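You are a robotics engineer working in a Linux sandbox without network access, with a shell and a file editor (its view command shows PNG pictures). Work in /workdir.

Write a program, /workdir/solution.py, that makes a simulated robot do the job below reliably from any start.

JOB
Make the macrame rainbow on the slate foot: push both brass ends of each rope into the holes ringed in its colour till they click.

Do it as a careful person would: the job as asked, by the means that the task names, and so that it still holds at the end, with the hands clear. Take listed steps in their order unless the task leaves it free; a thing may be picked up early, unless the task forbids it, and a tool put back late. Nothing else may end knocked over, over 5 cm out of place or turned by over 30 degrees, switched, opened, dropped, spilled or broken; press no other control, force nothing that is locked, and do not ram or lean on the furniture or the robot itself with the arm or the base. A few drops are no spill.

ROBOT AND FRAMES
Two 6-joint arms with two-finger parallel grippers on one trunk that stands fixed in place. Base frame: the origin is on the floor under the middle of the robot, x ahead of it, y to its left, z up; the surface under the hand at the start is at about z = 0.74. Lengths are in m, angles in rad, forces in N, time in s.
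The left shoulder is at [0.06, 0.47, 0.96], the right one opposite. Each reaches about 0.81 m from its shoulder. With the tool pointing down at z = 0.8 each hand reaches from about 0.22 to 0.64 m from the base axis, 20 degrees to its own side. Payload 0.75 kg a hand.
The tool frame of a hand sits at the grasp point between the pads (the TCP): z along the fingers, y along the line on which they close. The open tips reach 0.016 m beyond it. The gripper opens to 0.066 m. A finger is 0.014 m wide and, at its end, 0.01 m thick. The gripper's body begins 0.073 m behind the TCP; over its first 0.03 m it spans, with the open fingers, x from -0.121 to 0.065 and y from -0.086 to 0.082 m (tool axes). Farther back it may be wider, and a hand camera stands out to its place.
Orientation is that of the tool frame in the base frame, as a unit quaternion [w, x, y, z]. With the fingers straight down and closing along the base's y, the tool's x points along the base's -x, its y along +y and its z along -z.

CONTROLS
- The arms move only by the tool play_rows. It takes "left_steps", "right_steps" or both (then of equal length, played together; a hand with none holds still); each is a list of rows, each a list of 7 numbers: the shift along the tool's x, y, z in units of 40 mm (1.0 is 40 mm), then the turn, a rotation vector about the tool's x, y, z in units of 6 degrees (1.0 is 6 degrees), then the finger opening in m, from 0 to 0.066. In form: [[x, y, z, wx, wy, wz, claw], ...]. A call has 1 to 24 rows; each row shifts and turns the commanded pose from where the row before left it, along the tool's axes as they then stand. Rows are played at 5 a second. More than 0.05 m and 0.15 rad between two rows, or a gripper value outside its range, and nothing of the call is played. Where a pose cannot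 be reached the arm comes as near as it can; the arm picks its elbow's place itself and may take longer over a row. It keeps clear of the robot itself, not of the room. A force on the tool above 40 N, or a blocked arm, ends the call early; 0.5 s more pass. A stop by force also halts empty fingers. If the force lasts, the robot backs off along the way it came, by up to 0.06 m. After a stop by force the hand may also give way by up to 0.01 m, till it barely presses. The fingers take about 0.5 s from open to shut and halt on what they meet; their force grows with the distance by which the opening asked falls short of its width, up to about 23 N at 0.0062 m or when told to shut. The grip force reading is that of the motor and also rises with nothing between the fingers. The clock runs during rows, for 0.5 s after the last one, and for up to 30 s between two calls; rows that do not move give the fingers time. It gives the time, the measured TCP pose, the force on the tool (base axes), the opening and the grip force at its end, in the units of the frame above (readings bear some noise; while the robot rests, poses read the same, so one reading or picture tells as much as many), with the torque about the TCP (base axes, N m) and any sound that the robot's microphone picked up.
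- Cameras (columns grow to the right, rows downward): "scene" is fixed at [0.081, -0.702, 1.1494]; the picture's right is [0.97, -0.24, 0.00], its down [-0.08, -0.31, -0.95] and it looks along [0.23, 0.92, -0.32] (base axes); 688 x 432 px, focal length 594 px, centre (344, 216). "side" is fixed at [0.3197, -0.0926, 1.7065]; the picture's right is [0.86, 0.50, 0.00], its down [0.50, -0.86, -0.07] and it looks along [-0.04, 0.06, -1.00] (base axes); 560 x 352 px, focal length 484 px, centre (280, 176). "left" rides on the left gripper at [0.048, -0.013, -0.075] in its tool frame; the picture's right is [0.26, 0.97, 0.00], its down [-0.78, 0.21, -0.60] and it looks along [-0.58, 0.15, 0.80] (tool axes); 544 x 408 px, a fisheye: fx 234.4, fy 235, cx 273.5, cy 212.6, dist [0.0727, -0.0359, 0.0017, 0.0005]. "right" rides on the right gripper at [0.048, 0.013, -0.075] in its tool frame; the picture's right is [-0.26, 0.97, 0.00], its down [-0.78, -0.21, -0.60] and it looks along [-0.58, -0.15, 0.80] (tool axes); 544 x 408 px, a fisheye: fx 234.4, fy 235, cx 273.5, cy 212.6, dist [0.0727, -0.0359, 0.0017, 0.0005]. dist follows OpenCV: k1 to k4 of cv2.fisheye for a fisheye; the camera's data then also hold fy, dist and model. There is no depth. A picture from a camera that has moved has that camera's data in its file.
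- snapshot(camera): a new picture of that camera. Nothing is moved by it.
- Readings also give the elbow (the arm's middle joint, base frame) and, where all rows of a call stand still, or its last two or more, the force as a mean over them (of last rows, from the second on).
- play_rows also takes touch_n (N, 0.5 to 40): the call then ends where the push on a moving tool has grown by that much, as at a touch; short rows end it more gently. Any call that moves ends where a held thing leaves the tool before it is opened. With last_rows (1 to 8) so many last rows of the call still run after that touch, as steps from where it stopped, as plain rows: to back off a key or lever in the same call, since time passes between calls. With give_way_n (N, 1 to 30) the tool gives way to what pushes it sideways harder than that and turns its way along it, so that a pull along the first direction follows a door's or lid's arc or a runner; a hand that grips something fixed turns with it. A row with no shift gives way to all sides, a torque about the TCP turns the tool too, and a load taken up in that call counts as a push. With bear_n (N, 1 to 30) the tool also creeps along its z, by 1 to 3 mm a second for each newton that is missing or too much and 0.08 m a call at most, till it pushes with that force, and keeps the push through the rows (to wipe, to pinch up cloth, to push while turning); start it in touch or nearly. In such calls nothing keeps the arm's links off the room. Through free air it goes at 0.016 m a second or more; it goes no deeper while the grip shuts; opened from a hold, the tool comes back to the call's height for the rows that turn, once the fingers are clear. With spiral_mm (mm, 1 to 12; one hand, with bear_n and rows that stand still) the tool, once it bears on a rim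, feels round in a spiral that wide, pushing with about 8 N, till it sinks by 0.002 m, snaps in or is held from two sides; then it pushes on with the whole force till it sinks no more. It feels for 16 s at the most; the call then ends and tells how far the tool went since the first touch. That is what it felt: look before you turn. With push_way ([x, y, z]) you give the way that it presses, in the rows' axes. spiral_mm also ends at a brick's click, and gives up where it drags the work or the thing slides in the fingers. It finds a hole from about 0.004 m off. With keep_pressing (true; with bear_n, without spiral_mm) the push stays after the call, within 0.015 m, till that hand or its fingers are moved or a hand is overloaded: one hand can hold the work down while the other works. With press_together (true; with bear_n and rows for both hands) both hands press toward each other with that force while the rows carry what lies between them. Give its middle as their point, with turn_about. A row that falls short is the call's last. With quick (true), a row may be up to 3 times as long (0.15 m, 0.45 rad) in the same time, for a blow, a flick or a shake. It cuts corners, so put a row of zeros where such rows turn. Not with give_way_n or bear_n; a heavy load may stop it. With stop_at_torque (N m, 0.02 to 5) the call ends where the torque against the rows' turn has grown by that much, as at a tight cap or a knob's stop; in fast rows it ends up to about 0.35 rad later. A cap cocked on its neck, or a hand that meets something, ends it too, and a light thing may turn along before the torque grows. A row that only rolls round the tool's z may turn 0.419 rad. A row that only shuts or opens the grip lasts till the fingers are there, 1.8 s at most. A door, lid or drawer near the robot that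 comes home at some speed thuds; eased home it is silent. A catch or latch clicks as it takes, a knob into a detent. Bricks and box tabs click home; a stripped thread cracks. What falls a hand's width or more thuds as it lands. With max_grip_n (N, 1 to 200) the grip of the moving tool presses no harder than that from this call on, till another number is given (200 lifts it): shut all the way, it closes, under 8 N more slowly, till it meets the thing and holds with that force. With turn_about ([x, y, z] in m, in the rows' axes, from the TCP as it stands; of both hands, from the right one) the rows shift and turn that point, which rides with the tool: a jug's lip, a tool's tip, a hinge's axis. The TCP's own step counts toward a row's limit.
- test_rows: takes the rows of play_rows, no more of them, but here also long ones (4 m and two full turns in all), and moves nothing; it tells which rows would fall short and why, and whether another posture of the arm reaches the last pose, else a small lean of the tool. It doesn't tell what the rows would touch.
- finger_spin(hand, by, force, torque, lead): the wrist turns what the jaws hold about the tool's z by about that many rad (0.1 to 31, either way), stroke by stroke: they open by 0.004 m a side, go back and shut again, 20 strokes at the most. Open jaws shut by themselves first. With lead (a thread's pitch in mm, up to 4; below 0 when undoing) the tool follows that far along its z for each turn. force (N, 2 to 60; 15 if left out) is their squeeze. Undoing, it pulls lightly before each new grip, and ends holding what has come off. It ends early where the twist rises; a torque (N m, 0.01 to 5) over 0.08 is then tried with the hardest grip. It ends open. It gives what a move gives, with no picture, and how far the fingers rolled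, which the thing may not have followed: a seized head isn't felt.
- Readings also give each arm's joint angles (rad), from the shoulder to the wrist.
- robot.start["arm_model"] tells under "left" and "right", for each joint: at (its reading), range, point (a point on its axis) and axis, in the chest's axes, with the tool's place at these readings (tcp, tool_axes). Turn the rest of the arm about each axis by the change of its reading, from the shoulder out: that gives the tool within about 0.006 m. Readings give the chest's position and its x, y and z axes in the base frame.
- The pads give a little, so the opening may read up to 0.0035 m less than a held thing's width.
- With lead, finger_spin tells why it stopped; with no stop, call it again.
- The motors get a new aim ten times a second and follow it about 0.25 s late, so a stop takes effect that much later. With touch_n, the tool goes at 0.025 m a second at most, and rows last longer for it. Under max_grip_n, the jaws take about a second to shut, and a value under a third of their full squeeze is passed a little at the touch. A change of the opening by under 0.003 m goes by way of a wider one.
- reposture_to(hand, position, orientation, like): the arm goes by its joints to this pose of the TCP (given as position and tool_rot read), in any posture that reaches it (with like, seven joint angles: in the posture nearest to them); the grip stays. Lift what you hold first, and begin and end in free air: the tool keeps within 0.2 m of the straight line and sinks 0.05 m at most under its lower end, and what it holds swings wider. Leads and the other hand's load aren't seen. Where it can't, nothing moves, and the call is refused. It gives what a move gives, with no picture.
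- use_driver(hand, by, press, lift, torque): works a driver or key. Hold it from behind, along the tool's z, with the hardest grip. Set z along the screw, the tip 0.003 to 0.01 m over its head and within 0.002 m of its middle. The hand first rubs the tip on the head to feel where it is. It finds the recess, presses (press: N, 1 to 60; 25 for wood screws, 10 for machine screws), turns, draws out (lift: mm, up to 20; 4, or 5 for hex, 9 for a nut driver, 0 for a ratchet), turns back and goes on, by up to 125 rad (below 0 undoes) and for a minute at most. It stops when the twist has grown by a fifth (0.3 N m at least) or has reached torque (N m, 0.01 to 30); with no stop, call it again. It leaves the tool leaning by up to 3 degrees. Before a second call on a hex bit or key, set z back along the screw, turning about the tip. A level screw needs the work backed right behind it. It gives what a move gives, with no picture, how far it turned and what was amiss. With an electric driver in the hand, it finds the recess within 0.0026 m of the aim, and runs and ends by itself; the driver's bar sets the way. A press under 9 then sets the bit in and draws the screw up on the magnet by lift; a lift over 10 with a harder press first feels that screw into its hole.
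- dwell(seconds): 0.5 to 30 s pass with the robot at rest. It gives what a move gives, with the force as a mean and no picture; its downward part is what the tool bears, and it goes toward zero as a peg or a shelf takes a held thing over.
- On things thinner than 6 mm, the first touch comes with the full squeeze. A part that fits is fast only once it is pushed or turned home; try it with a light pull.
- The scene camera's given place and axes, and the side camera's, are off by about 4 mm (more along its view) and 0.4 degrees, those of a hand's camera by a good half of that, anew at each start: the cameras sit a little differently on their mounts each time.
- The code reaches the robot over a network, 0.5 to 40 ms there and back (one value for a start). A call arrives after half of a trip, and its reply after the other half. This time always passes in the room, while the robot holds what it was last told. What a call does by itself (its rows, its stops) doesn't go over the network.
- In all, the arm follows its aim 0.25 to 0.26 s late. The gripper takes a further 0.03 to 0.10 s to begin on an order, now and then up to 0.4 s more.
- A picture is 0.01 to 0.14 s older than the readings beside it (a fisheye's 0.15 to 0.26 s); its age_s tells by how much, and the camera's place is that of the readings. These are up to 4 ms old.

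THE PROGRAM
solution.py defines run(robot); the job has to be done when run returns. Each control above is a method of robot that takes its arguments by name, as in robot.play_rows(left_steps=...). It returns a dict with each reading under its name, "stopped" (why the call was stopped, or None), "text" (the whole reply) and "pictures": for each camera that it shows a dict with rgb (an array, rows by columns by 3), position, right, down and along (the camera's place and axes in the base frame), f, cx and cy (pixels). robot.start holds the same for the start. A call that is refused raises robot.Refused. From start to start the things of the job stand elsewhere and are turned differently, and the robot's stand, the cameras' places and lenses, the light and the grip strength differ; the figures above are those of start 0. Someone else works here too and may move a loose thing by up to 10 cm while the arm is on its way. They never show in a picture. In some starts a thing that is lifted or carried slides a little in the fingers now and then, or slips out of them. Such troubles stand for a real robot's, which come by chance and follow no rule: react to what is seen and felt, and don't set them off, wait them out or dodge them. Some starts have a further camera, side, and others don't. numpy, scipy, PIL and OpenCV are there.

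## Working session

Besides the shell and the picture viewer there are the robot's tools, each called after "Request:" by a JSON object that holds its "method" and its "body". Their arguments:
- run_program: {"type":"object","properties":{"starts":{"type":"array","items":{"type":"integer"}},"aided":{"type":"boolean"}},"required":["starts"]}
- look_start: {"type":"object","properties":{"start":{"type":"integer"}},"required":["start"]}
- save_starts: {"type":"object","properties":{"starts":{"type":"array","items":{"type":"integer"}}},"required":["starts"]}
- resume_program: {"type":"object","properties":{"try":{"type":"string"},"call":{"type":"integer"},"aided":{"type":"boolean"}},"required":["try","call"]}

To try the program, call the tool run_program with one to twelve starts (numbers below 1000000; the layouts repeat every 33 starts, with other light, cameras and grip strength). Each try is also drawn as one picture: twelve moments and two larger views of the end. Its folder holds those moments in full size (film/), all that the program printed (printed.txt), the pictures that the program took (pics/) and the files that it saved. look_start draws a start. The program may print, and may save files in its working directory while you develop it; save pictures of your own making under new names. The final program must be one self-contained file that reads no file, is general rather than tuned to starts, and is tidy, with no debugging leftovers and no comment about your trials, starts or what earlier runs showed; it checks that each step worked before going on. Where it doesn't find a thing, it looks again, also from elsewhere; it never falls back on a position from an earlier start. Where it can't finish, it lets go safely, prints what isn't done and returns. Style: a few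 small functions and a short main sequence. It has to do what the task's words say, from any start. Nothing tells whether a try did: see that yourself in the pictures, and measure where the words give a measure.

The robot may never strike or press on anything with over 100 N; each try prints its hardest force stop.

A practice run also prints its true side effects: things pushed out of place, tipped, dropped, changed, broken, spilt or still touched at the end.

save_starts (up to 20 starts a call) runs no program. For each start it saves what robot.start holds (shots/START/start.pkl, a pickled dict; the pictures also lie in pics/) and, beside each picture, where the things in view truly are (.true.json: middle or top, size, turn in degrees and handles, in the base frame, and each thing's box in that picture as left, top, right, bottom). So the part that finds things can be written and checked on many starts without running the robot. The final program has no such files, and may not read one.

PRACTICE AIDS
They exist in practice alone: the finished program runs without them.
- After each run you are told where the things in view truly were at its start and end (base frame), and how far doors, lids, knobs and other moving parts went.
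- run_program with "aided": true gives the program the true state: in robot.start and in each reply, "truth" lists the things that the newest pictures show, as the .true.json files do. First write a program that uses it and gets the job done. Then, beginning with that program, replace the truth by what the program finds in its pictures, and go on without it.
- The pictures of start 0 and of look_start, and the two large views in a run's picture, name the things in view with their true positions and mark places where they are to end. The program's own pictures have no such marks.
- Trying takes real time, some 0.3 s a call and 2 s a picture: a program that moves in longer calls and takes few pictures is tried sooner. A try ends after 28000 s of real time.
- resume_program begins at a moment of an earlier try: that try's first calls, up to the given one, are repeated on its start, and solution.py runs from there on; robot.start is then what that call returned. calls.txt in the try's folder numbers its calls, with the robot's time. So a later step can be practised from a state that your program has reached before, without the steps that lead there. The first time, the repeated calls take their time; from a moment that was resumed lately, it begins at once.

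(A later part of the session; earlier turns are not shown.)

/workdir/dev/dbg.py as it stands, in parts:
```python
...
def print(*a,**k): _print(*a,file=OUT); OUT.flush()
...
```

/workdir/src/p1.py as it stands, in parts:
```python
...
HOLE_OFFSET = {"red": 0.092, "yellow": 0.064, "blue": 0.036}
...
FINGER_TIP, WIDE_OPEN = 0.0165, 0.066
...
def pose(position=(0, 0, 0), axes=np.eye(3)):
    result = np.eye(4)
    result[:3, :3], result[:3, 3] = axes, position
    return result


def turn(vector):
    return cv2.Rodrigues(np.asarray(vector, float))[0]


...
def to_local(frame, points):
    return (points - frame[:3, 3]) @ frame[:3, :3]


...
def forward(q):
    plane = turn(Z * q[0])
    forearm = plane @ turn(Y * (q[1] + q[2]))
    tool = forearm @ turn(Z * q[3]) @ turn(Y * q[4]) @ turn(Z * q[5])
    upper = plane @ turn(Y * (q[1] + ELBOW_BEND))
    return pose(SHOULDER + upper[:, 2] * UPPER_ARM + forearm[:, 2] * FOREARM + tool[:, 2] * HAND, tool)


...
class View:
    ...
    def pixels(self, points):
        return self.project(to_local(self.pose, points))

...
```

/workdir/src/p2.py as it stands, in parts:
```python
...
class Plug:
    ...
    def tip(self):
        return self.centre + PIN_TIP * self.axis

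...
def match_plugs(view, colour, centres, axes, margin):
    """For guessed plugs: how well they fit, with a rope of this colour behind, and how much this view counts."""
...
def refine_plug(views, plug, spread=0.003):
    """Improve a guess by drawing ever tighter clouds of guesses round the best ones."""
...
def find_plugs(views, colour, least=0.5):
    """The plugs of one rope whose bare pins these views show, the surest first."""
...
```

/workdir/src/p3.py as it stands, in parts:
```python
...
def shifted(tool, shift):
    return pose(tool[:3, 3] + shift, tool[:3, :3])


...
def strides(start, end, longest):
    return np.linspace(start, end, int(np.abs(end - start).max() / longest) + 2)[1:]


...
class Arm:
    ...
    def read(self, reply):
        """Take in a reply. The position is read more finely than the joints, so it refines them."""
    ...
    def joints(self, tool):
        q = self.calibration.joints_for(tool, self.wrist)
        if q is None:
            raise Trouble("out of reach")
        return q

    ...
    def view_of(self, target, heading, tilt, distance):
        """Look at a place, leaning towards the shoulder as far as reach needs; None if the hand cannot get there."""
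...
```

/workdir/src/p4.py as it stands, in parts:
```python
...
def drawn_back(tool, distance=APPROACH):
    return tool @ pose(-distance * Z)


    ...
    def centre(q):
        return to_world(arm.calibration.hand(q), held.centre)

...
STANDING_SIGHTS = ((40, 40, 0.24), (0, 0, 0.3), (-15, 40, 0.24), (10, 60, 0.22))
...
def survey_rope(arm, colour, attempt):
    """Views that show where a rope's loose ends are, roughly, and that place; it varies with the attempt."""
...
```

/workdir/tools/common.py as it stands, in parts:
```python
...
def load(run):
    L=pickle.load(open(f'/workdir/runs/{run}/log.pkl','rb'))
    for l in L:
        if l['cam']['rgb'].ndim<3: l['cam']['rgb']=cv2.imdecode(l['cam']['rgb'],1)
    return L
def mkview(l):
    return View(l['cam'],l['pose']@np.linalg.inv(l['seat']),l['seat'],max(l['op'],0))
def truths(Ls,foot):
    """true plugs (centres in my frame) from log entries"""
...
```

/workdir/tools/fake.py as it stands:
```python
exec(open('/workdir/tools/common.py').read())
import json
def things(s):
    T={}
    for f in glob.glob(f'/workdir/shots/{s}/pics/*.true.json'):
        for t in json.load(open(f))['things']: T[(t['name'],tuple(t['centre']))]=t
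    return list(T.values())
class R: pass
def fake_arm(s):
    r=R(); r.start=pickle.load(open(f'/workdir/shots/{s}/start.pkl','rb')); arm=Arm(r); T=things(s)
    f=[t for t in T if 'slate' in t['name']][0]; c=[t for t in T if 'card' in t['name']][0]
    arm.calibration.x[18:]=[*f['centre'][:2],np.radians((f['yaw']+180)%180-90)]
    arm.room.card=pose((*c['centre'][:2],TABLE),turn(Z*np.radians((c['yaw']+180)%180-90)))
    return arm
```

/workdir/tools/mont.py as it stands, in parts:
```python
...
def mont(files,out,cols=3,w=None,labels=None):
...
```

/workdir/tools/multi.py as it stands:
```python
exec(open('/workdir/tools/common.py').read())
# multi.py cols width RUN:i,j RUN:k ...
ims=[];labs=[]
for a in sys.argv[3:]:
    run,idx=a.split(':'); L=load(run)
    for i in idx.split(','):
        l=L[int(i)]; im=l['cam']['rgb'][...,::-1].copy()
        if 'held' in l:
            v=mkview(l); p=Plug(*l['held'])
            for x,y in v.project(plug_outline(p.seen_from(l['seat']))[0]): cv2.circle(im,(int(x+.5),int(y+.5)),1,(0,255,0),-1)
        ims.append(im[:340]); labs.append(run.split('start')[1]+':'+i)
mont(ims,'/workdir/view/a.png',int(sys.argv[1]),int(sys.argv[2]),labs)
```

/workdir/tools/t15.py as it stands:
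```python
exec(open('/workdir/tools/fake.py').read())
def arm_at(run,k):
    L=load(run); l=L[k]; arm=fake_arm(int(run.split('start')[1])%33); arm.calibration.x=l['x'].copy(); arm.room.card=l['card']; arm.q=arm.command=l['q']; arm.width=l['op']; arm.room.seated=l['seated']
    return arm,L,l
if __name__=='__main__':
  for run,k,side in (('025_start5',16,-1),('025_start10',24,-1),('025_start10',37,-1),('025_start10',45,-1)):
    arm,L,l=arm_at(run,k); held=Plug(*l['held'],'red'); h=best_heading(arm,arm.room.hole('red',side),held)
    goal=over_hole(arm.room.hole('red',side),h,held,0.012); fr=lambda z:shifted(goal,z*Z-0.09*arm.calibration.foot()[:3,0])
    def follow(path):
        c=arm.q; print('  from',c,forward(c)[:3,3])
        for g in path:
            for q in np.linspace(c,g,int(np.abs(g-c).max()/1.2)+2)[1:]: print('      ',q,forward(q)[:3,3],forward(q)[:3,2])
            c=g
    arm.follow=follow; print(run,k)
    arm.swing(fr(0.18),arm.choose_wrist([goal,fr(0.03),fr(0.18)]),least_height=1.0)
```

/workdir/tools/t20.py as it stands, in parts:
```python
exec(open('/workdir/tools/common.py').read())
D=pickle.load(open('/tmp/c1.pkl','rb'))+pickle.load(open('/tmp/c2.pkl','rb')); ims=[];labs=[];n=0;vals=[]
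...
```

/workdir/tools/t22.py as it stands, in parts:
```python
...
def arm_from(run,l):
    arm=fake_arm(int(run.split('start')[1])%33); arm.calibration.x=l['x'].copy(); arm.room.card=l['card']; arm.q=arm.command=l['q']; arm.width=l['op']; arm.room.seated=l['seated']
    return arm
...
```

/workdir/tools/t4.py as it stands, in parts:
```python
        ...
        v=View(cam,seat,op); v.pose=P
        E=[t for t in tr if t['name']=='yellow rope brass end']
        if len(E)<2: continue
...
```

View /workdir/runs/029_start15/film.png

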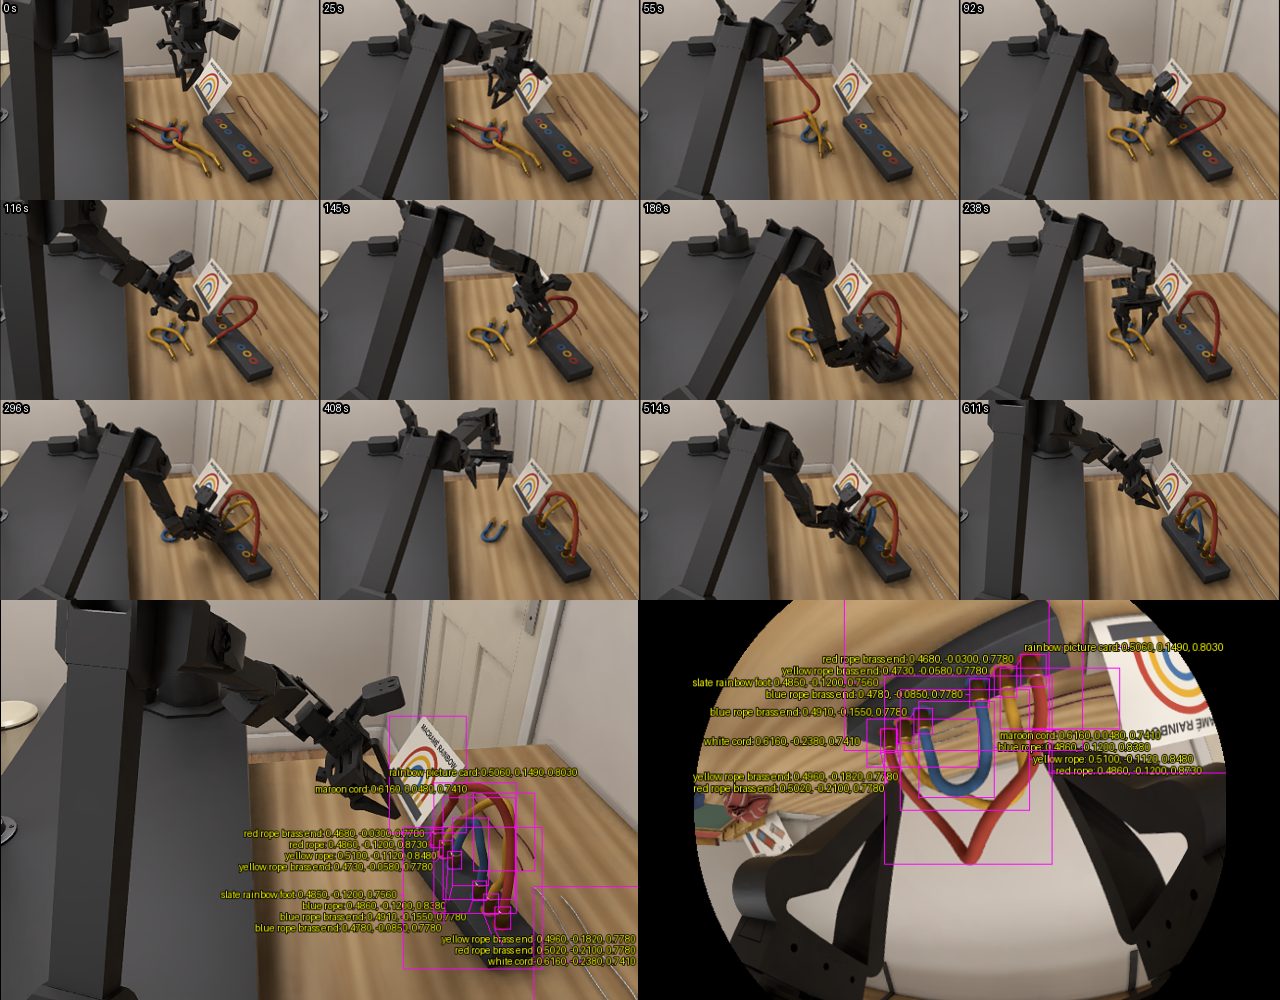

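```bash
cd /workdir && cat > /tmp/a.py <<'E'
exec(open('/workdir/tools/t15.py').read().split("if __name__")[0])
for run,k,colour,side in (('029_start18',65,'blue',1),('029_start5',21,'red',1),('029_start5',81,'blue',-1)):
    arm,L,l=arm_at(run,k); arm.room.seated[colour].add(side)
    t=shifted(drawn_back(shifted(arm.tool,-0.02*Z),0.085),0.02*Z); arm.q=arm.command=arm.joints(t); arm.width=arm.opening=WIDE_OPEN
    def follow(path):
        c=arm.q; print('  from',c,forward(c)[:3,3])
        for g in path:
            for q in strides(c,g,1.2): print('      ',q,forward(q)[:3,3],forward(q)[:3,2])
            c=g
    arm.follow=follow; arm.look=lambda:None; print(run,k)
    for attempt in range(3):
        _,target=survey_rope(arm,colour,attempt)
        arm.view_of(target,*(np.array(STANDING_SIGHTS[0])+((0, 25, -20)[attempt % 3], 0, 0)))
E
python /tmp/a.py; python tools/multi.py 4 400 029_start9:65,66,67,68,71,72,73,74 029_start0:97,98,99,100
```

```text
029_start18 65
  from [ 0.89   0.386  2.254 -2.373  0.549  2.632] [ 0.406 -0.158  0.839]
       [ 0.827  0.266  2.342 -1.563  0.241  1.709] [ 0.357 -0.217  0.808] [ 0.509  0.201 -0.837]
       [ 0.765  0.146  2.43  -0.754 -0.067  0.785] [ 0.327 -0.201  0.832] [ 0.384  0.432 -0.816]
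       [ 0.703  0.025  2.519  0.056 -0.375 -0.139] [ 0.369 -0.214  0.898] [ 0.643  0.518 -0.564]
  from [ 0.89   0.386  2.254 -2.373  0.549  2.632] [ 0.406 -0.158  0.839]
       [ 0.89   0.108  2.204 -1.895  0.366  2.084] [ 0.406 -0.15   0.94 ] [ 0.745  0.382 -0.547]
       [ 0.529  0.044  2.18  -2.078 -0.239  1.799] [ 0.429 -0.206  0.939] [ 0.501  0.533 -0.682]
       [ 0.169 -0.02   2.156 -2.261 -0.843  1.513] [ 0.404 -0.295  0.949] [ 0.206  0.619 -0.758]
       [ 0.169 -0.006  2.169 -2.24  -0.826  1.483] [ 0.404 -0.294  0.942] [ 0.207  0.62  -0.757]
  from [ 0.89   0.386  2.254 -2.373  0.549  2.632] [ 0.406 -0.158  0.839]
       [ 0.923  0.292  2.141 -1.64   0.484  1.941] [ 0.411 -0.16   0.872] [ 0.732  0.199 -0.651]
       [ 0.956  0.198  2.028 -0.908  0.418  1.25 ] [ 0.383 -0.123  0.909] [ 0.591  0.283 -0.755]
029_start5 21
  from [ 1.221  0.79   1.489 -1.327  1.069  2.125] [ 0.401 -0.032  0.839]
       [ 1.221  0.593  1.46  -1.23   1.129  1.886] [ 0.402 -0.03   0.943] [ 0.882 -0.068 -0.466]
       [ 1.166  0.423  1.653 -0.274  0.741  0.812] [ 0.293 -0.019  0.879] [ 0.299  0.233 -0.925]
       [ 1.11   0.252  1.846  0.681  0.353 -0.263] [0.255 0.022 0.944] [ 0.105  0.702 -0.704]
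       [ 1.055  0.081  2.039  1.637 -0.035 -1.338] [ 0.317 -0.03   0.993] [ 0.45   0.724 -0.523]
       [ 1.    -0.09   2.232  2.592 -0.423 -2.413] [ 0.312 -0.156  0.945] [ 0.493  0.371 -0.787]
       [ 1.     0.001  2.293  2.272 -0.308 -2.077] [ 0.316 -0.157  0.906] [ 0.51   0.367 -0.778]
  from [ 1.221  0.79   1.489 -1.327  1.069  2.125] [ 0.401 -0.032  0.839]
       [ 1.221  0.523  1.402 -1.183  1.172  1.756] [ 0.402 -0.029  0.994] [ 0.885 -0.063 -0.461]
       [ 0.877  0.275  1.661 -0.528  1.054  0.704] [ 0.42  -0.174  0.95 ] [ 0.46  -0.132 -0.878]
       [ 0.533  0.027  1.921  0.127  0.937 -0.349] [ 0.393 -0.25   0.956] [ 0.169  0.218 -0.961]
       [ 0.189 -0.222  2.181  0.782  0.82  -1.401] [ 0.391 -0.302  1.005] [ 0.331  0.587 -0.739]
       [ 0.189 -0.041  2.346  1.068  0.601 -1.793] [ 0.391 -0.306  0.91 ] [ 0.329  0.568 -0.755]
  from [ 1.221  0.79   1.489 -1.327  1.069  2.125] [ 0.401 -0.032  0.839]
       [ 1.12   0.389  1.721 -0.81   0.608  1.306] [ 0.364 -0.031  0.909] [ 0.591  0.272 -0.759]
029_start5 81
  from [ 1.148  0.709  1.58  -1.082  1.281  2.226] [ 0.399 -0.128  0.846]
       [ 1.079  0.525  1.74  -0.281  0.959  1.207] [ 0.299 -0.121  0.803] [ 0.17  -0.162 -0.972]
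       [1.009 0.342 1.901 0.521 0.637 0.187] [ 0.251 -0.055  0.855] [-0.086  0.419 -0.904]
       [ 0.94   0.158  2.062  1.323  0.315 -0.833] [ 0.299 -0.041  0.939] [ 0.178  0.752 -0.635]
       [ 0.871 -0.026  2.222  2.125 -0.008 -1.853] [ 0.355 -0.121  0.968] [ 0.526  0.614 -0.589]
       [ 0.801 -0.21   2.383  2.926 -0.33  -2.873] [ 0.323 -0.219  0.937] [ 0.467  0.383 -0.797]
  from [ 1.148  0.709  1.58  -1.082  1.281  2.226] [ 0.399 -0.128  0.846]
       [ 1.148  0.528  1.538 -1.046  1.385  2.026] [ 0.401 -0.127  0.942] [ 0.746 -0.414 -0.521]
       [ 0.783  0.204  1.955 -1.399  0.414  1.624] [ 0.48  -0.164  0.962] [ 0.792  0.229 -0.565]
       [ 0.418 -0.12   2.372 -1.753 -0.556  1.221] [ 0.362 -0.222  0.954] [ 0.337  0.718 -0.609]
       [ 0.418 -0.024  2.418 -1.49  -0.546  0.922] [ 0.364 -0.222  0.922] [ 0.349  0.721 -0.599]
  from [ 1.148  0.709  1.58  -1.082  1.281  2.226] [ 0.399 -0.128  0.846]
       [ 1.148  0.528  1.538 -1.046  1.385  2.026] [ 0.401 -0.127  0.942] [ 0.746 -0.414 -0.521]
       [ 0.888 -0.069  2.205 -0.738  0.444  1.084] [ 0.364 -0.188  0.953] [ 0.598  0.278 -0.752]
       [ 0.888  0.021  2.266 -0.978  0.347  1.35 ] [ 0.362 -0.188  0.91 ] [ 0.588  0.276 -0.76 ]
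```

View /workdir/view/a.png

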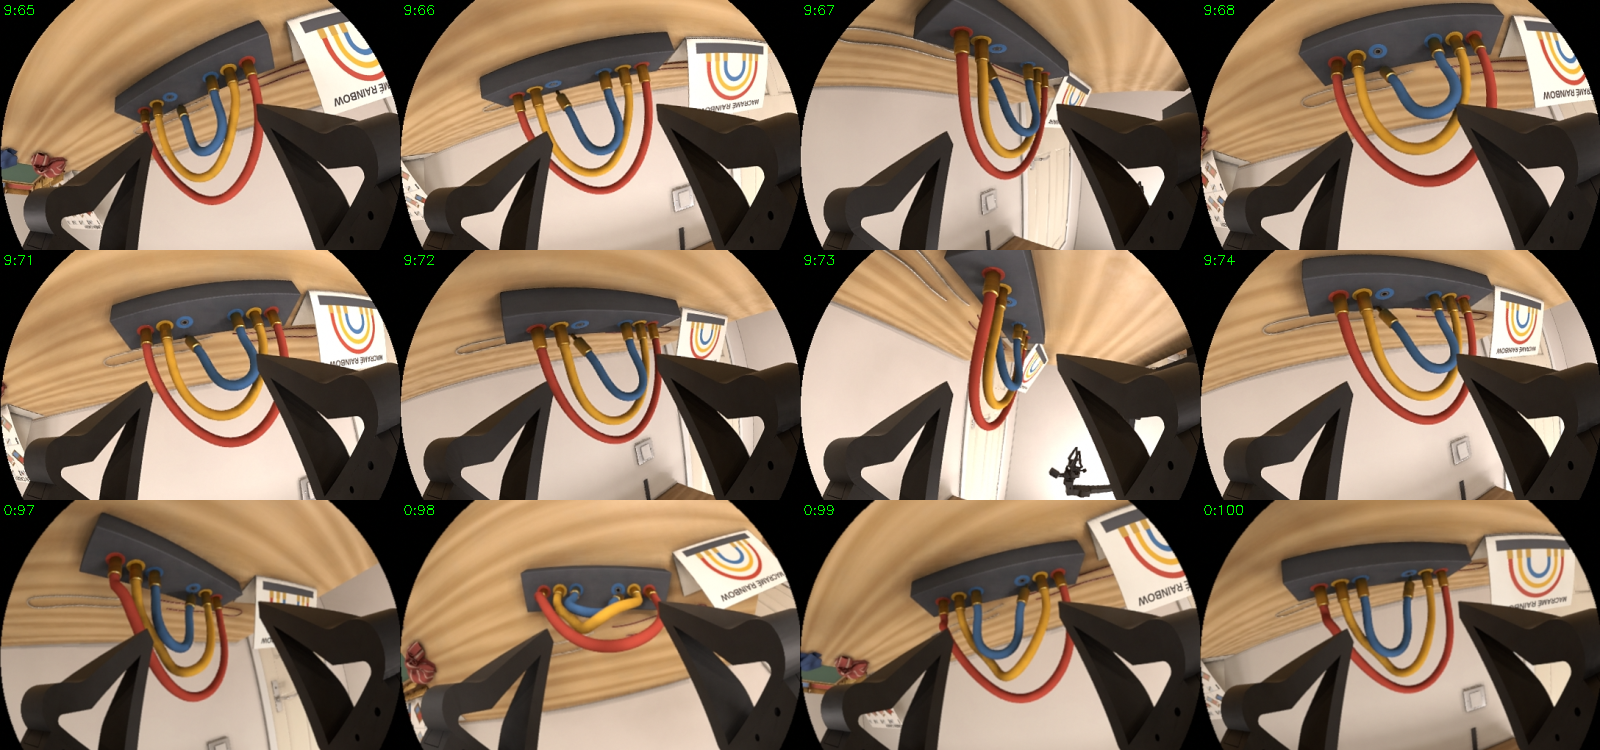

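```bash
cd /workdir && for s in 9 0 3 21 5 16 1 15 18 7 11; do echo "== $s"; awk '/inspect.*yellow.: \{.., ..?\}|inspect.*yellow.: \{1, -1\}/{f=1} f' runs/029_start$s/trace.txt | grep -m9 "hanging_side\|carry_first\|check_hold\|loose_ends blue\|plan_grasp\|press" | cut -c1-150 | grep -v loose_ends| tail -6; done 2>&1 | head -90
```

```text
== 9
[304 426s v58] check_hold c [ 3.2  0.1 13.1] ang 56.5 yaw -0.5 fit 0.71 tip [-81.5 139.8  12.2] rings 49 F [ 6.  7. -4.] w 0.0146 (2.5s)
[310 432s v59] hanging_side side -1 (12.6s)
[319 440s v60] check_hold c [ 4.   0.2 11.4] ang 52.1 yaw -0.2 fit 0.55 tip [-86.4  36.6  19.6] rings 83 F [-3. -2.  2.] w 0.0146 (3.7s)
[321 445s v60] carry_first heading 16 side 1 (25.5s)
[322 445s v61] check_hold c [ 3.6  0.1 12.8] ang 55.3 yaw -0.2 fit 0.55 tip [-1.2 37.3  5.8] rings 83 F [-6. -6.  3.] w 0.0146 (2.5s)
[325 448s v62] check_hold c [ 3.7  0.1 12.4] ang 55.3 yaw -0.0 fit 0.56 tip [-1.1 36.2  3.2] rings 72 F [ 5.  6. -5.] w 0.0146 (3.1s)
== 0
[471 683s v91] check_hold c [ 2.1  0.1 12.3] ang 63.6 yaw 0.7 fit 0.61 tip [-182.1   87.2  -23. ] rings 0 F [2. 4. 0.] w 0.0146 (2.5s)
[473 686s v92] check_hold c [ 2.2  0.3 12.1] ang 62.5 yaw 0.5 fit 0.74 tip [-181.7   84.6   12.1] rings 0 F [ 5.  7. -4.] w 0.0146 (2.4s)
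[479 693s v93] hanging_side side 1 (11.0s)
[488 700s v94] check_hold c [ 2.2  0.5 12.4] ang 65.3 yaw 0.6 fit 0.44 tip [-87.  -36.7  18.9] rings 70 F [-3. -6.  2.] w 0.0145 (2.3s)
[490 705s v94] carry_first heading -16 side -1 (21.4s)
[491 705s v95] check_hold c [ 2.2  0.  13. ] ang 66.3 yaw 0.3 fit 0.59 tip [ -1.4 -36.9   7.4] rings 28 F [-6. -8.  2.] w 0.0145 (2.7s)
== 3
[290 388s v59] check_hold c [ 2.3  0.  15.2] ang 58.9 yaw -0.4 fit 0.53 tip [-122.3   49.8  -25.1] rings 14 F [ 1.  4. -0.] w 0.0142 (2.6s)
[292 391s v60] check_hold c [ 1.5 -0.  15.7] ang 63.9 yaw 0.2 fit 0.79 tip [-121.9   46.8   14.4] rings 70 F [ 2.  4. -4.] w 0.0144 (2.2s)
[323 429s v66] plan_grasp cost 0.00 at [366. -52. 750.] (foot [-134.   22.  -22.]) ax [ 0.52  0.85 -0.05] z [ 0.3   0.31 -0.9 ] op 0.029 wrist -1 (1.5
[336 456s v68] check_hold c [ 6.4  0.2 13.9] ang 55.4 yaw -0.1 fit 0.61 tip [-124.5   46.   -25.4] rings 0 F [-1.  2.  0.] w 0.0147 (4.1s)
[338 459s v69] check_hold c [ 5.4  0.3 13.7] ang 61.5 yaw 0.2 fit 0.77 tip [-123.5   44.6   16.5] rings 72 F [ 4.  6. -5.] w 0.0147 (2.4s)
[344 466s v70] hanging_side side 1 (13.4s)
== 21
[412 593s v77] check_hold c [ 2.5 -0.2 12.1] ang 62.5 yaw 0.4 fit 0.64 tip [-68.8 139.2 -23.4] rings 29 F [1. 2. 0.] w 0.0146 (2.3s)
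[414 596s v78] check_hold c [ 2.7  0.2 11.3] ang 61.9 yaw 0.0 fit 0.77 tip [-70.1 136.8  13.4] rings 47 F [ 4.  6. -5.] w 0.0146 (2.3s)
[420 602s v79] hanging_side side -1 (12.7s)
[429 611s v80] check_hold c [ 2.8  0.3 10.9] ang 59.6 yaw 0.3 fit 0.65 tip [-87.2  39.3  20.9] rings 75 F [-2. -2.  3.] w 0.0146 (2.4s)
[431 615s v80] carry_first heading 16 side 1 (25.2s)
[432 615s v81] check_hold c [ 2.9  0.2 10.7] ang 59.6 yaw 0.1 fit 0.71 tip [-0.1 35.4  6.2] rings 61 F [-4. -6.  3.] w 0.0146 (2.6s)
== 5
[367 504s v63] plan_grasp cost 0.55 at [348. -91. 749.] (foot [-134.   34.  -23.]) ax [-0.43  0.9  -0.02] z [-0.05  0.47 -0.88] op 0.029 wrist 1 (1.3s
[378 530s v65] check_hold c [ 3.2  0.1 15.5] ang 64.2 yaw -0.1 fit 0.64 tip [-149.1   54.8  -22.3] rings 25 F [-0.  1.  1.] w 0.0146 (2.5s)
[380 533s v66] check_hold c [ 3.1 -0.  16.4] ang 63.9 yaw -0.2 fit 0.77 tip [-151.4   53.2   13.2] rings 21 F [ 3.  2. -5.] w 0.0146 (3.2s)
[414 574s v74] plan_grasp cost 0.14 at [343. -86. 749.] (foot [-139.   38.  -23.]) ax [-0.32  0.95 -0.02] z [-0.13  0.43 -0.89] op 0.029 wrist 1 (1.9s
[428 604s v76] check_hold c [ 6.7 -0.  11.5] ang 62.8 yaw -0.2 fit 0.68 tip [-151.2   60.3  -21.4] rings 0 F [ 2.  1. -0.] w 0.0144 (2.4s)
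== 16
[381 542s v70] check_hold c [ 2.7 -0.3 13.4] ang 63.3 yaw 0.1 fit 0.62 tip [-163.4   -3.8  -23. ] rings 0 F [ 2.  2. -1.] w 0.0144 (2.3s)
[383 544s v71] check_hold c [ 2.8  0.2 13.3] ang 62.6 yaw -0.6 fit 0.71 tip [-163.9   -5.3   16. ] rings 0 F [ 5.  4. -6.] w 0.0144 (3.4s)
[389 552s v72] hanging_side side 1 (13.3s)
[398 559s v73] check_hold c [ 3.1  0.4 12. ] ang 61.4 yaw 0.6 fit 0.62 tip [-87.7 -34.3  20. ] rings 71 F [-3. -5.  3.] w 0.0144 (2.8s)
[400 564s v73] carry_first heading -16 side -1 (24.2s)
[401 564s v74] check_hold c [ 2.9 -0.  13. ] ang 65.5 yaw 0.4 fit 0.74 tip [ -1.3 -36.6   7. ] rings 43 F [-4. -6.  2.] w 0.0144 (3.6s)
== 1
[466 623s v88] check_hold c [ 3.4  0.4 14.9] ang 63.8 yaw -0.0 fit 0.73 tip [-138.1  126.5   14.6] rings 41 F [ 1.  3. -4.] w 0.0142 (3.1s)
[472 630s v89] hanging_side side 1 (11.7s)
[481 637s v90] check_hold c [ 3.9  0.5 13.1] ang 61.5 yaw 0.0 fit 0.65 tip [-86.5 -35.6  20.5] rings 91 F [-3. -4.  3.] w 0.0142 (2.2s)
[483 642s v90] carry_first heading -12 side -1 (22.8s)
[484 642s v91] check_hold c [ 3.5  0.2 14.7] ang 63.7 yaw 0.2 fit 0.67 tip [  0.4 -36.5   8.1] rings 60 F [-4. -4.  3.] w 0.0142 (2.8s)
[487 645s v92] check_hold c [ 3.5  0.1 14.8] ang 63.1 yaw 0.4 fit 0.59 tip [ -0.3 -35.3   2.7] rings 45 F [ 2.  0. -5.] w 0.0142 (3.1s)
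== 15
[313 454s v58] check_hold c [ 0.9 -0.2 17.8] ang 65.6 yaw 0.3 fit 0.64 tip [-76.2 157.1 -24.1] rings 46 F [ 2.  2. -1.] w 0.0146 (2.4s)
[315 457s v59] check_hold c [ 0.9  0.1 17.5] ang 64.9 yaw 0.2 fit 0.82 tip [-76.2 155.1  13.5] rings 78 F [ 1.  2. -6.] w 0.0146 (3.2s)
[322 470s v60] hanging_side side -1 (23.3s)
[331 478s v61] check_hold c [ 0.8 -0.1 17.6] ang 63.8 yaw 0.2 fit 0.77 tip [-85.6  37.8  20.3] rings 53 F [-2. -3.  3.] w 0.0146 (2.0s)
[333 482s v61] carry_first heading 0 side 1 (20.8s)
[334 482s v62] check_hold c [ 0.8 -0.1 17.5] ang 64.1 yaw -0.0 fit 0.71 tip [-0.5 36.1  7.2] rings 50 F [-5. -6.  2.] w 0.0146 (2.2s)
== 18
[324 482s v59] check_hold c [ 1.6  0.1 11.4] ang 59.8 yaw -0.3 fit 0.79 tip [-95.9 177.4  10.3] rings 21 F [ 5.  6. -4.] w 0.0145 (3.8s)
[330 489s v60] hanging_side side -1 (12.5s)
[339 497s v61] check_hold c [ 1.3 -0.  11.6] ang 57.5 yaw 0.4 fit 0.65 tip [-85.9  39.6  20.3] rings 82 F [-3. -4.  3.] w 0.0145 (2.8s)
[341 502s v61] carry_first heading 12 side 1 (22.7s)
[342 502s v62] check_hold c [ 1.3 -0.1 12. ] ang 60.6 yaw 0.7 fit 0.73 tip [-0.4 35.5  6.3] rings 93 F [-6. -5.  3.] w 0.0145 (2.6s)
[344 504s v63] check_hold c [ 1.4 -0.  12.1] ang 63.5 yaw 0.9 fit 0.64 tip [-2.1 35.   3.2] rings 70 F [2. 1. 3.] w 0.0145 (2.8s)
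== 7
[503 750s v79] check_hold c [ 1.2 -0.  11.7] ang 64.2 yaw 1.0 fit 0.65 tip [-131.    52.2  -22.2] rings 17 F [ 1. -0.  0.] w 0.0147 (2.0s)
[505 753s v80] check_hold c [ 1.6  0.1 11.3] ang 60.8 yaw 0.3 fit 0.74 tip [-132.6   51.    14.8] rings 30 F [ 3.  4. -5.] w 0.0147 (1.9s)
[511 759s v81] hanging_side side 1 (10.2s)
[520 766s v82] check_hold c [ 1.5  0.1 11.3] ang 59.9 yaw 0.4 fit 0.70 tip [-85.5 -36.1  19.8] rings 92 F [-3. -4.  3.] w 0.0147 (1.9s)
[522 771s v82] carry_first heading -12 side -1 (19.9s)
[523 771s v83] check_hold c [ 1.3 -0.  12.6] ang 62.8 yaw 0.5 fit 0.67 tip [ -0.4 -36.8   6. ] rings 62 F [-4. -4.  3.] w 0.0147 (1.9s)
== 11
[400 547s v76] check_hold c [ 2.5  0.3 12.4] ang 64.4 yaw 0.6 fit 0.76 tip [-137.9   17.2   15.4] rings 39 F [ 2.  2. -6.] w 0.0144 (2.4s)
[406 554s v77] hanging_side side 1 (12.3s)
[415 561s v78] check_hold c [ 2.8  0.4 12.2] ang 61.3 yaw 0.2 fit 0.47 tip [-84.9 -35.8  20.7] rings 75 F [-4. -6.  2.] w 0.0144 (2.8s)
[417 566s v78] carry_first heading -16 side -1 (24.8s)
[418 566s v79] check_hold c [ 2.5  0.1 12.9] ang 65.1 yaw 0.5 fit 0.56 tip [ -2.  -35.1   7.1] rings 56 F [-4. -5.  3.] w 0.0144 (2.5s)
[422 570s v80] check_hold c [ 2.6  0.1 12.9] ang 67.0 yaw 0.6 fit 0.56 tip [ -2.1 -35.2   2.6] rings 26 F [ 4.  5. -5.] w 0.0144 (3.4s)
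```

```bash
cd /workdir && cat > tools/t23.py <<'E'
exec(open('/workdir/tools/common.py').read())
# true positions of a rope's two ends (foot frame) per view while the first end is carried
colour=sys.argv[1]
for run in sys.argv[2:]:
    L=pickle.load(open(f'/workdir/runs/{run}/log.pkl','rb')); print('##',run); ft=None; last=None
    order=list(HOLE_OFFSET)
    for i,l in enumerate(L):
        for t in l['truth'] or []:
            if 'slate' in t['name']: ft=t
        if any(len(l['seated'][c])<2 for c in order[:order.index(colour)]) or len(l['seated'][colour])==2: continue
        if not('held' in l or len(l['seated'][colour])==1): continue
        Ft=pose(np.array(ft['centre'])+[0,0,0.016],turn(Z*np.radians((ft['yaw']+180)%180-90)))
        e=[(tuple((to_local(Ft,np.array(t['centre']))*1000).round().astype(int).tolist()),round(t['tilt']),round(((t['yaw']-ft['yaw'])+90+180)%360-180)) for t in l['truth'] if t['name']==colour+' rope brass end']
        if len(l['seated'][colour])==1:
            if len(e)==2 and last!=1: print('  ',i,'SEATED',e); last=1
            continue
        last=0
        print('  ',i,l['fn'][-3][:10],e)
E
python tools/t23.py blue 029_start9 029_start0 029_start3 029_start21 029_start5 029_start16 029_start1 029_start15 029_start18 029_start7 029_start11
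```

```text
## 029_start9
   57 pick_up [((-123, 145, -24), 90, 132), ((-89, 125, -24), 90, 152)]
   58 plug_one_e [((-127, 143, -23), 77, 117), ((-90, 123, 12), 89, 117)]
   60 carry_firs [((-75, 8, 22), 12, -162), ((-86, 37, 38), 1, -165)]
   61 plug_one_e [((4, 4, 20), 10, -160), ((0, 38, 25), 5, -165)]
   62 enter_hole [((3, 3, 20), 10, -161), ((0, 36, 23), 1, -165)]
   63 SEATED [((24, -31, 18), 28, -166), ((0, 36, 7), 1, -166)]
## 029_start0
   91 pick_up [((-181, 67, -24), 90, -135), ((-135, 71, -24), 90, 3)]
   92 plug_one_e [((-181, 65, 12), 90, 149), ((-133, 67, -23), 76, 42)]
   94 carry_firs [((-87, -37, 38), 4, 164), ((-73, -8, 21), 11, 160)]
   95 plug_one_e [((-2, -36, 27), 1, 164), ((-11, -3, 19), 17, 161)]
   96 enter_hole [((-3, -34, 23), 1, 164), ((-11, -3, 19), 17, 162)]
   97 SEATED [((0, -37, 6), 1, 164), ((7, 35, 18), 26, 170)]
## 029_start3
   59 pick_up [((-130, 32, -24), 90, 160), ((-91, 14, -24), 90, -24)]
   60 plug_one_e [((-130, 29, 14), 90, 146), ((-91, 10, -23), 74, 18)]
   68 pick_up [((-133, 28, -24), 89, -15), ((-88, 7, -24), 90, -30)]
   69 plug_one_e [((-132, 28, 15), 89, -16), ((-90, 3, -23), 77, -2)]
   71 carry_firs [((-85, -36, 38), 2, 155), ((-69, -8, 21), 10, 152)]
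   72 plug_one_e [((-1, -35, 26), 11, 155), ((-4, -9, 18), 25, 151)]
   73 enter_hole [((-1, -36, 23), 3, 154), ((0, -9, 19), 18, 152)]
   74 enter_hole [((1, -35, 22), 2, 155), ((0, -9, 19), 19, 153)]
   75 enter_hole [((0, -37, 22), 3, 155), ((0, -9, 19), 19, 153)]
   76 SEATED [((0, -36, 6), 2, 163), ((8, 24, 19), 19, 167)]
## 029_start21
   77 pick_up [((-109, 144, -24), 90, -27), ((-79, 123, -24), 90, -38)]
   78 plug_one_e [((-114, 141, -23), 78, 116), ((-80, 121, 13), 90, -27)]
   80 carry_firs [((-78, 17, 24), 15, -164), ((-87, 39, 39), 2, -167)]
   81 plug_one_e [((-6, 8, 19), 16, -168), ((1, 36, 25), 4, -167)]
   82 enter_hole [((-5, 8, 19), 17, -168), ((1, 36, 23), 4, -167)]
   83 SEATED [((2, -28, 17), 22, -171), ((0, 36, 7), 1, -167)]
## 029_start5
   65 pick_up [((-138, 39, -24), 90, -144), ((-103, 65, -24), 90, 34)]
   66 plug_one_e [((-140, 38, 12), 90, -147), ((-100, 62, -23), 76, 71)]
   76 pick_up [((-142, 44, -24), 90, -155), ((-102, 65, -24), 90, 25)]
   77 plug_one_e [((-145, 42, 13), 90, 175), ((-100, 61, -23), 77, 56)]
   79 carry_firs [((-82, -37, 38), 3, 156), ((-66, -10, 21), 10, 153)]
   80 plug_one_e [((2, -36, 27), 11, 156), ((-21, -4, 16), 42, 157)]
   81 enter_hole [((2, -37, 22), 3, 156), ((-15, 0, 17), 32, 152)]
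## 029_start16
   70 pick_up [((-171, -19, -24), 90, 166), ((-129, -38, -24), 90, -25)]
   71 plug_one_e [((-171, -21, 16), 90, 151), ((-130, -42, -23), 73, 18)]
   73 carry_firs [((-88, -34, 39), 4, 164), ((-74, -5, 22), 10, 160)]
   74 plug_one_e [((0, -36, 27), 4, 163), ((-4, -4, 19), 20, 157)]
   75 enter_hole [((-2, -36, 22), 0, 163), ((-4, -5, 19), 18, 158)]
   76 SEATED [((0, -36, 6), 1, 164), ((-8, 22, 18), 28, 165)]
## 029_start1
   87 pick_up [((-139, 109, -24), 89, 35), ((-97, 102, -24), 90, -8)]
   88 plug_one_e [((-140, 107, 14), 89, 35), ((-97, 95, -23), 74, 24)]
   90 carry_firs [((-87, -35, 39), 1, 159), ((-74, -7, 24), 10, 157)]
   91 plug_one_e [((1, -36, 28), 3, 159), ((-21, -6, 18), 26, 159)]
   92 enter_hole [((-1, -35, 23), 0, 159), ((-20, -4, 18), 26, 159)]
   93 SEATED [((0, -36, 7), 1, 163), ((-14, 17, 18), 27, 163)]
## 029_start15
   58 pick_up [((-123, 174, -24), 89, -8), ((-90, 143, -24), 90, -45)]
   59 plug_one_e [((-125, 174, -23), 75, 93), ((-91, 142, 14), 90, -42)]
   61 carry_firs [((-96, 6, 24), 11, 165), ((-87, 38, 39), 1, 163)]
   62 plug_one_e [((-37, 5, 15), 16, 161), ((-2, 37, 27), 1, 163)]
   63 enter_hole [((-38, 4, 11), 16, 161), ((-2, 36, 23), 1, 163)]
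   64 enter_hole [((-38, 4, 12), 18, 163), ((-4, 37, 21), 1, 163)]
   65 SEATED [((-38, -12, 8), 15, 156), ((-1, 36, 6), 2, 159)]
## 029_start18
   58 pick_up [((-136, 169, -24), 90, 165), ((-98, 159, -24), 90, 13)]
   59 plug_one_e [((-140, 166, -23), 77, 129), ((-100, 157, 11), 89, 17)]
   61 carry_firs [((-76, 6, 22), 11, -166), ((-86, 39, 39), 2, -169)]
   62 plug_one_e [((6, 2, 20), 11, -164), ((0, 36, 26), 3, -169)]
   63 enter_hole [((5, 2, 20), 10, -164), ((-1, 35, 23), 1, -169)]
   64 enter_hole [((3, 1, 20), 9, -164), ((-2, 36, 23), 3, -169)]
   65 enter_hole [((5, 2, 20), 10, -164), ((-1, 36, 22), 1, -169)]
   66 SEATED [((5, -2, 20), 8, -166), ((0, 36, 6), 1, -170)]
## 029_start7
   79 pick_up [((-122, 35, -24), 90, -154), ((-75, 58, -24), 90, 19)]
   80 plug_one_e [((-123, 33, 14), 90, -158), ((-74, 51, -23), 74, 67)]
   82 carry_firs [((-85, -36, 38), 2, 168), ((-75, -5, 22), 10, 165)]
   83 plug_one_e [((1, -37, 26), 3, 168), ((-4, -3, 19), 18, 163)]
   84 enter_hole [((-1, -36, 22), 1, 168), ((-5, -4, 19), 16, 163)]
   85 SEATED [((0, -36, 7), 1, 168), ((-8, 18, 19), 20, 170)]
## 029_start11
   75 pick_up [((-100, -2, -24), 90, -177), ((-139, -2, -24), 91, 165)]
   76 plug_one_e [((-99, -10, -23), 72, -141), ((-139, -4, 14), 90, -180)]
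   78 carry_firs [((-76, -6, 24), 14, -19), ((-87, -36, 39), 1, -18)]
   79 plug_one_e [((0, -5, 19), 17, -24), ((-1, -36, 27), 4, -18)]
   80 enter_hole [((-1, -6, 19), 17, -24), ((-3, -35, 22), 1, -18)]
   81 enter_hole [((-1, -6, 19), 17, -23), ((-1, -36, 23), 2, -18)]
   82 enter_hole [((-3, -6, 19), 16, -18), ((-1, -36, 23), 8, -18)]
   83 SEATED [((2, 12, 20), 3, -23), ((-1, -36, 7), 1, -17)]
```

```bash
cd /workdir && cat > tools/t24.py <<'E'
exec(open('/workdir/tools/t22.py').read().split("def one")[0])
# t24.py RUN k colour: zoomed views round the true loose end with the best local fit
run,k,colour=sys.argv[1],int(sys.argv[2]),sys.argv[3]
L=load(run); l=L[k]; arm=arm_from(run,l); views=[mkview(L[i]) for i in l['survey']]
T=[t for t in truths([L[i] for i in l['survey']],l['foot']) if t[0]==colour and abs(t[1][2]-0.7785)>0.003]
c=T[0][1]; print('truth',T,to_local(l['foot'],c))
best=None
for a in np.radians(np.arange(0,360,45)):
    t=np.radians(T[0][2]); ax=np.array([np.sin(t)*np.cos(a),np.sin(t)*np.sin(a),-np.cos(t)])
    p=refine_plug(views,Plug(c-0.007*ax,ax,colour),0.002)
    if best is None or p.score>best.score: best=p
print('best',best.score,to_local(l['foot'],best.centre+0.007*best.axis),best.axis)
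for v in views: print([x.round(2) for x in match_plugs(v,colour,best.centre[None],best.axis[None],1.5)],v.wood_level)
print('found',[(p.score,to_local(l['foot'],p.centre),p.axis) for p in find_plugs(views,colour,0.3)])
ims=[]
for kind in range(3):
  for v in views:
    x,y=v.pixels(c).astype(int); im=[v.picture['rgb'][...,::-1].copy(),cv2.cvtColor(np.clip(v.goldness*255,0,255).astype(np.uint8),8),cv2.cvtColor((v.like['yellow']*255).astype(np.uint8),8)][kind]
    im=cv2.resize(im[max(y-40,0):y+40,x-50:x+50],None,fx=4,fy=4,interpolation=cv2.INTER_CUBIC)
    for q in (best.centre-0.013*best.axis,best.centre+0.013*best.axis,best.tip()): cv2.circle(im,tuple(((v.pixels(q)-(x-50,max(y-40,0))+0.5)*4).astype(int)),2,(0,255,0),-1)
    ims.append(im)
mont(ims,'/workdir/view/a.png',len(views),400,['']*len(ims))
E
python tools/t24.py 029_start9 68 blue
```

```text
truth [('blue', array([ 0.542, -0.16 ,  0.79 ]), 28)] [ 0.024 -0.031  0.018]
best 0.4213424520370961 [ 0.027 -0.033  0.016] [ 0.424 -0.29  -0.858]
[array([0.66], dtype=float32), array([0.82], dtype=float32), array([0.17])] 0.3483305
[array([0.], dtype=float32), array([0.01], dtype=float32), array([0.01])] 0.34242654
[array([0.39], dtype=float32), array([0.88], dtype=float32), array([0.11])] 0.35257974
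[array([0.98], dtype=float32), array([0.91], dtype=float32), array([0.31])] 0.3569485
[array([0.25], dtype=float32), array([0.88], dtype=float32), array([0.58])] 0.33224
[array([0.35], dtype=float32), array([0.93], dtype=float32), array([0.13])] 0.35174423
found [(np.float64(0.4206250645371204), array([ 0.024, -0.031,  0.022]), array([ 0.423, -0.29 , -0.858]))]
```

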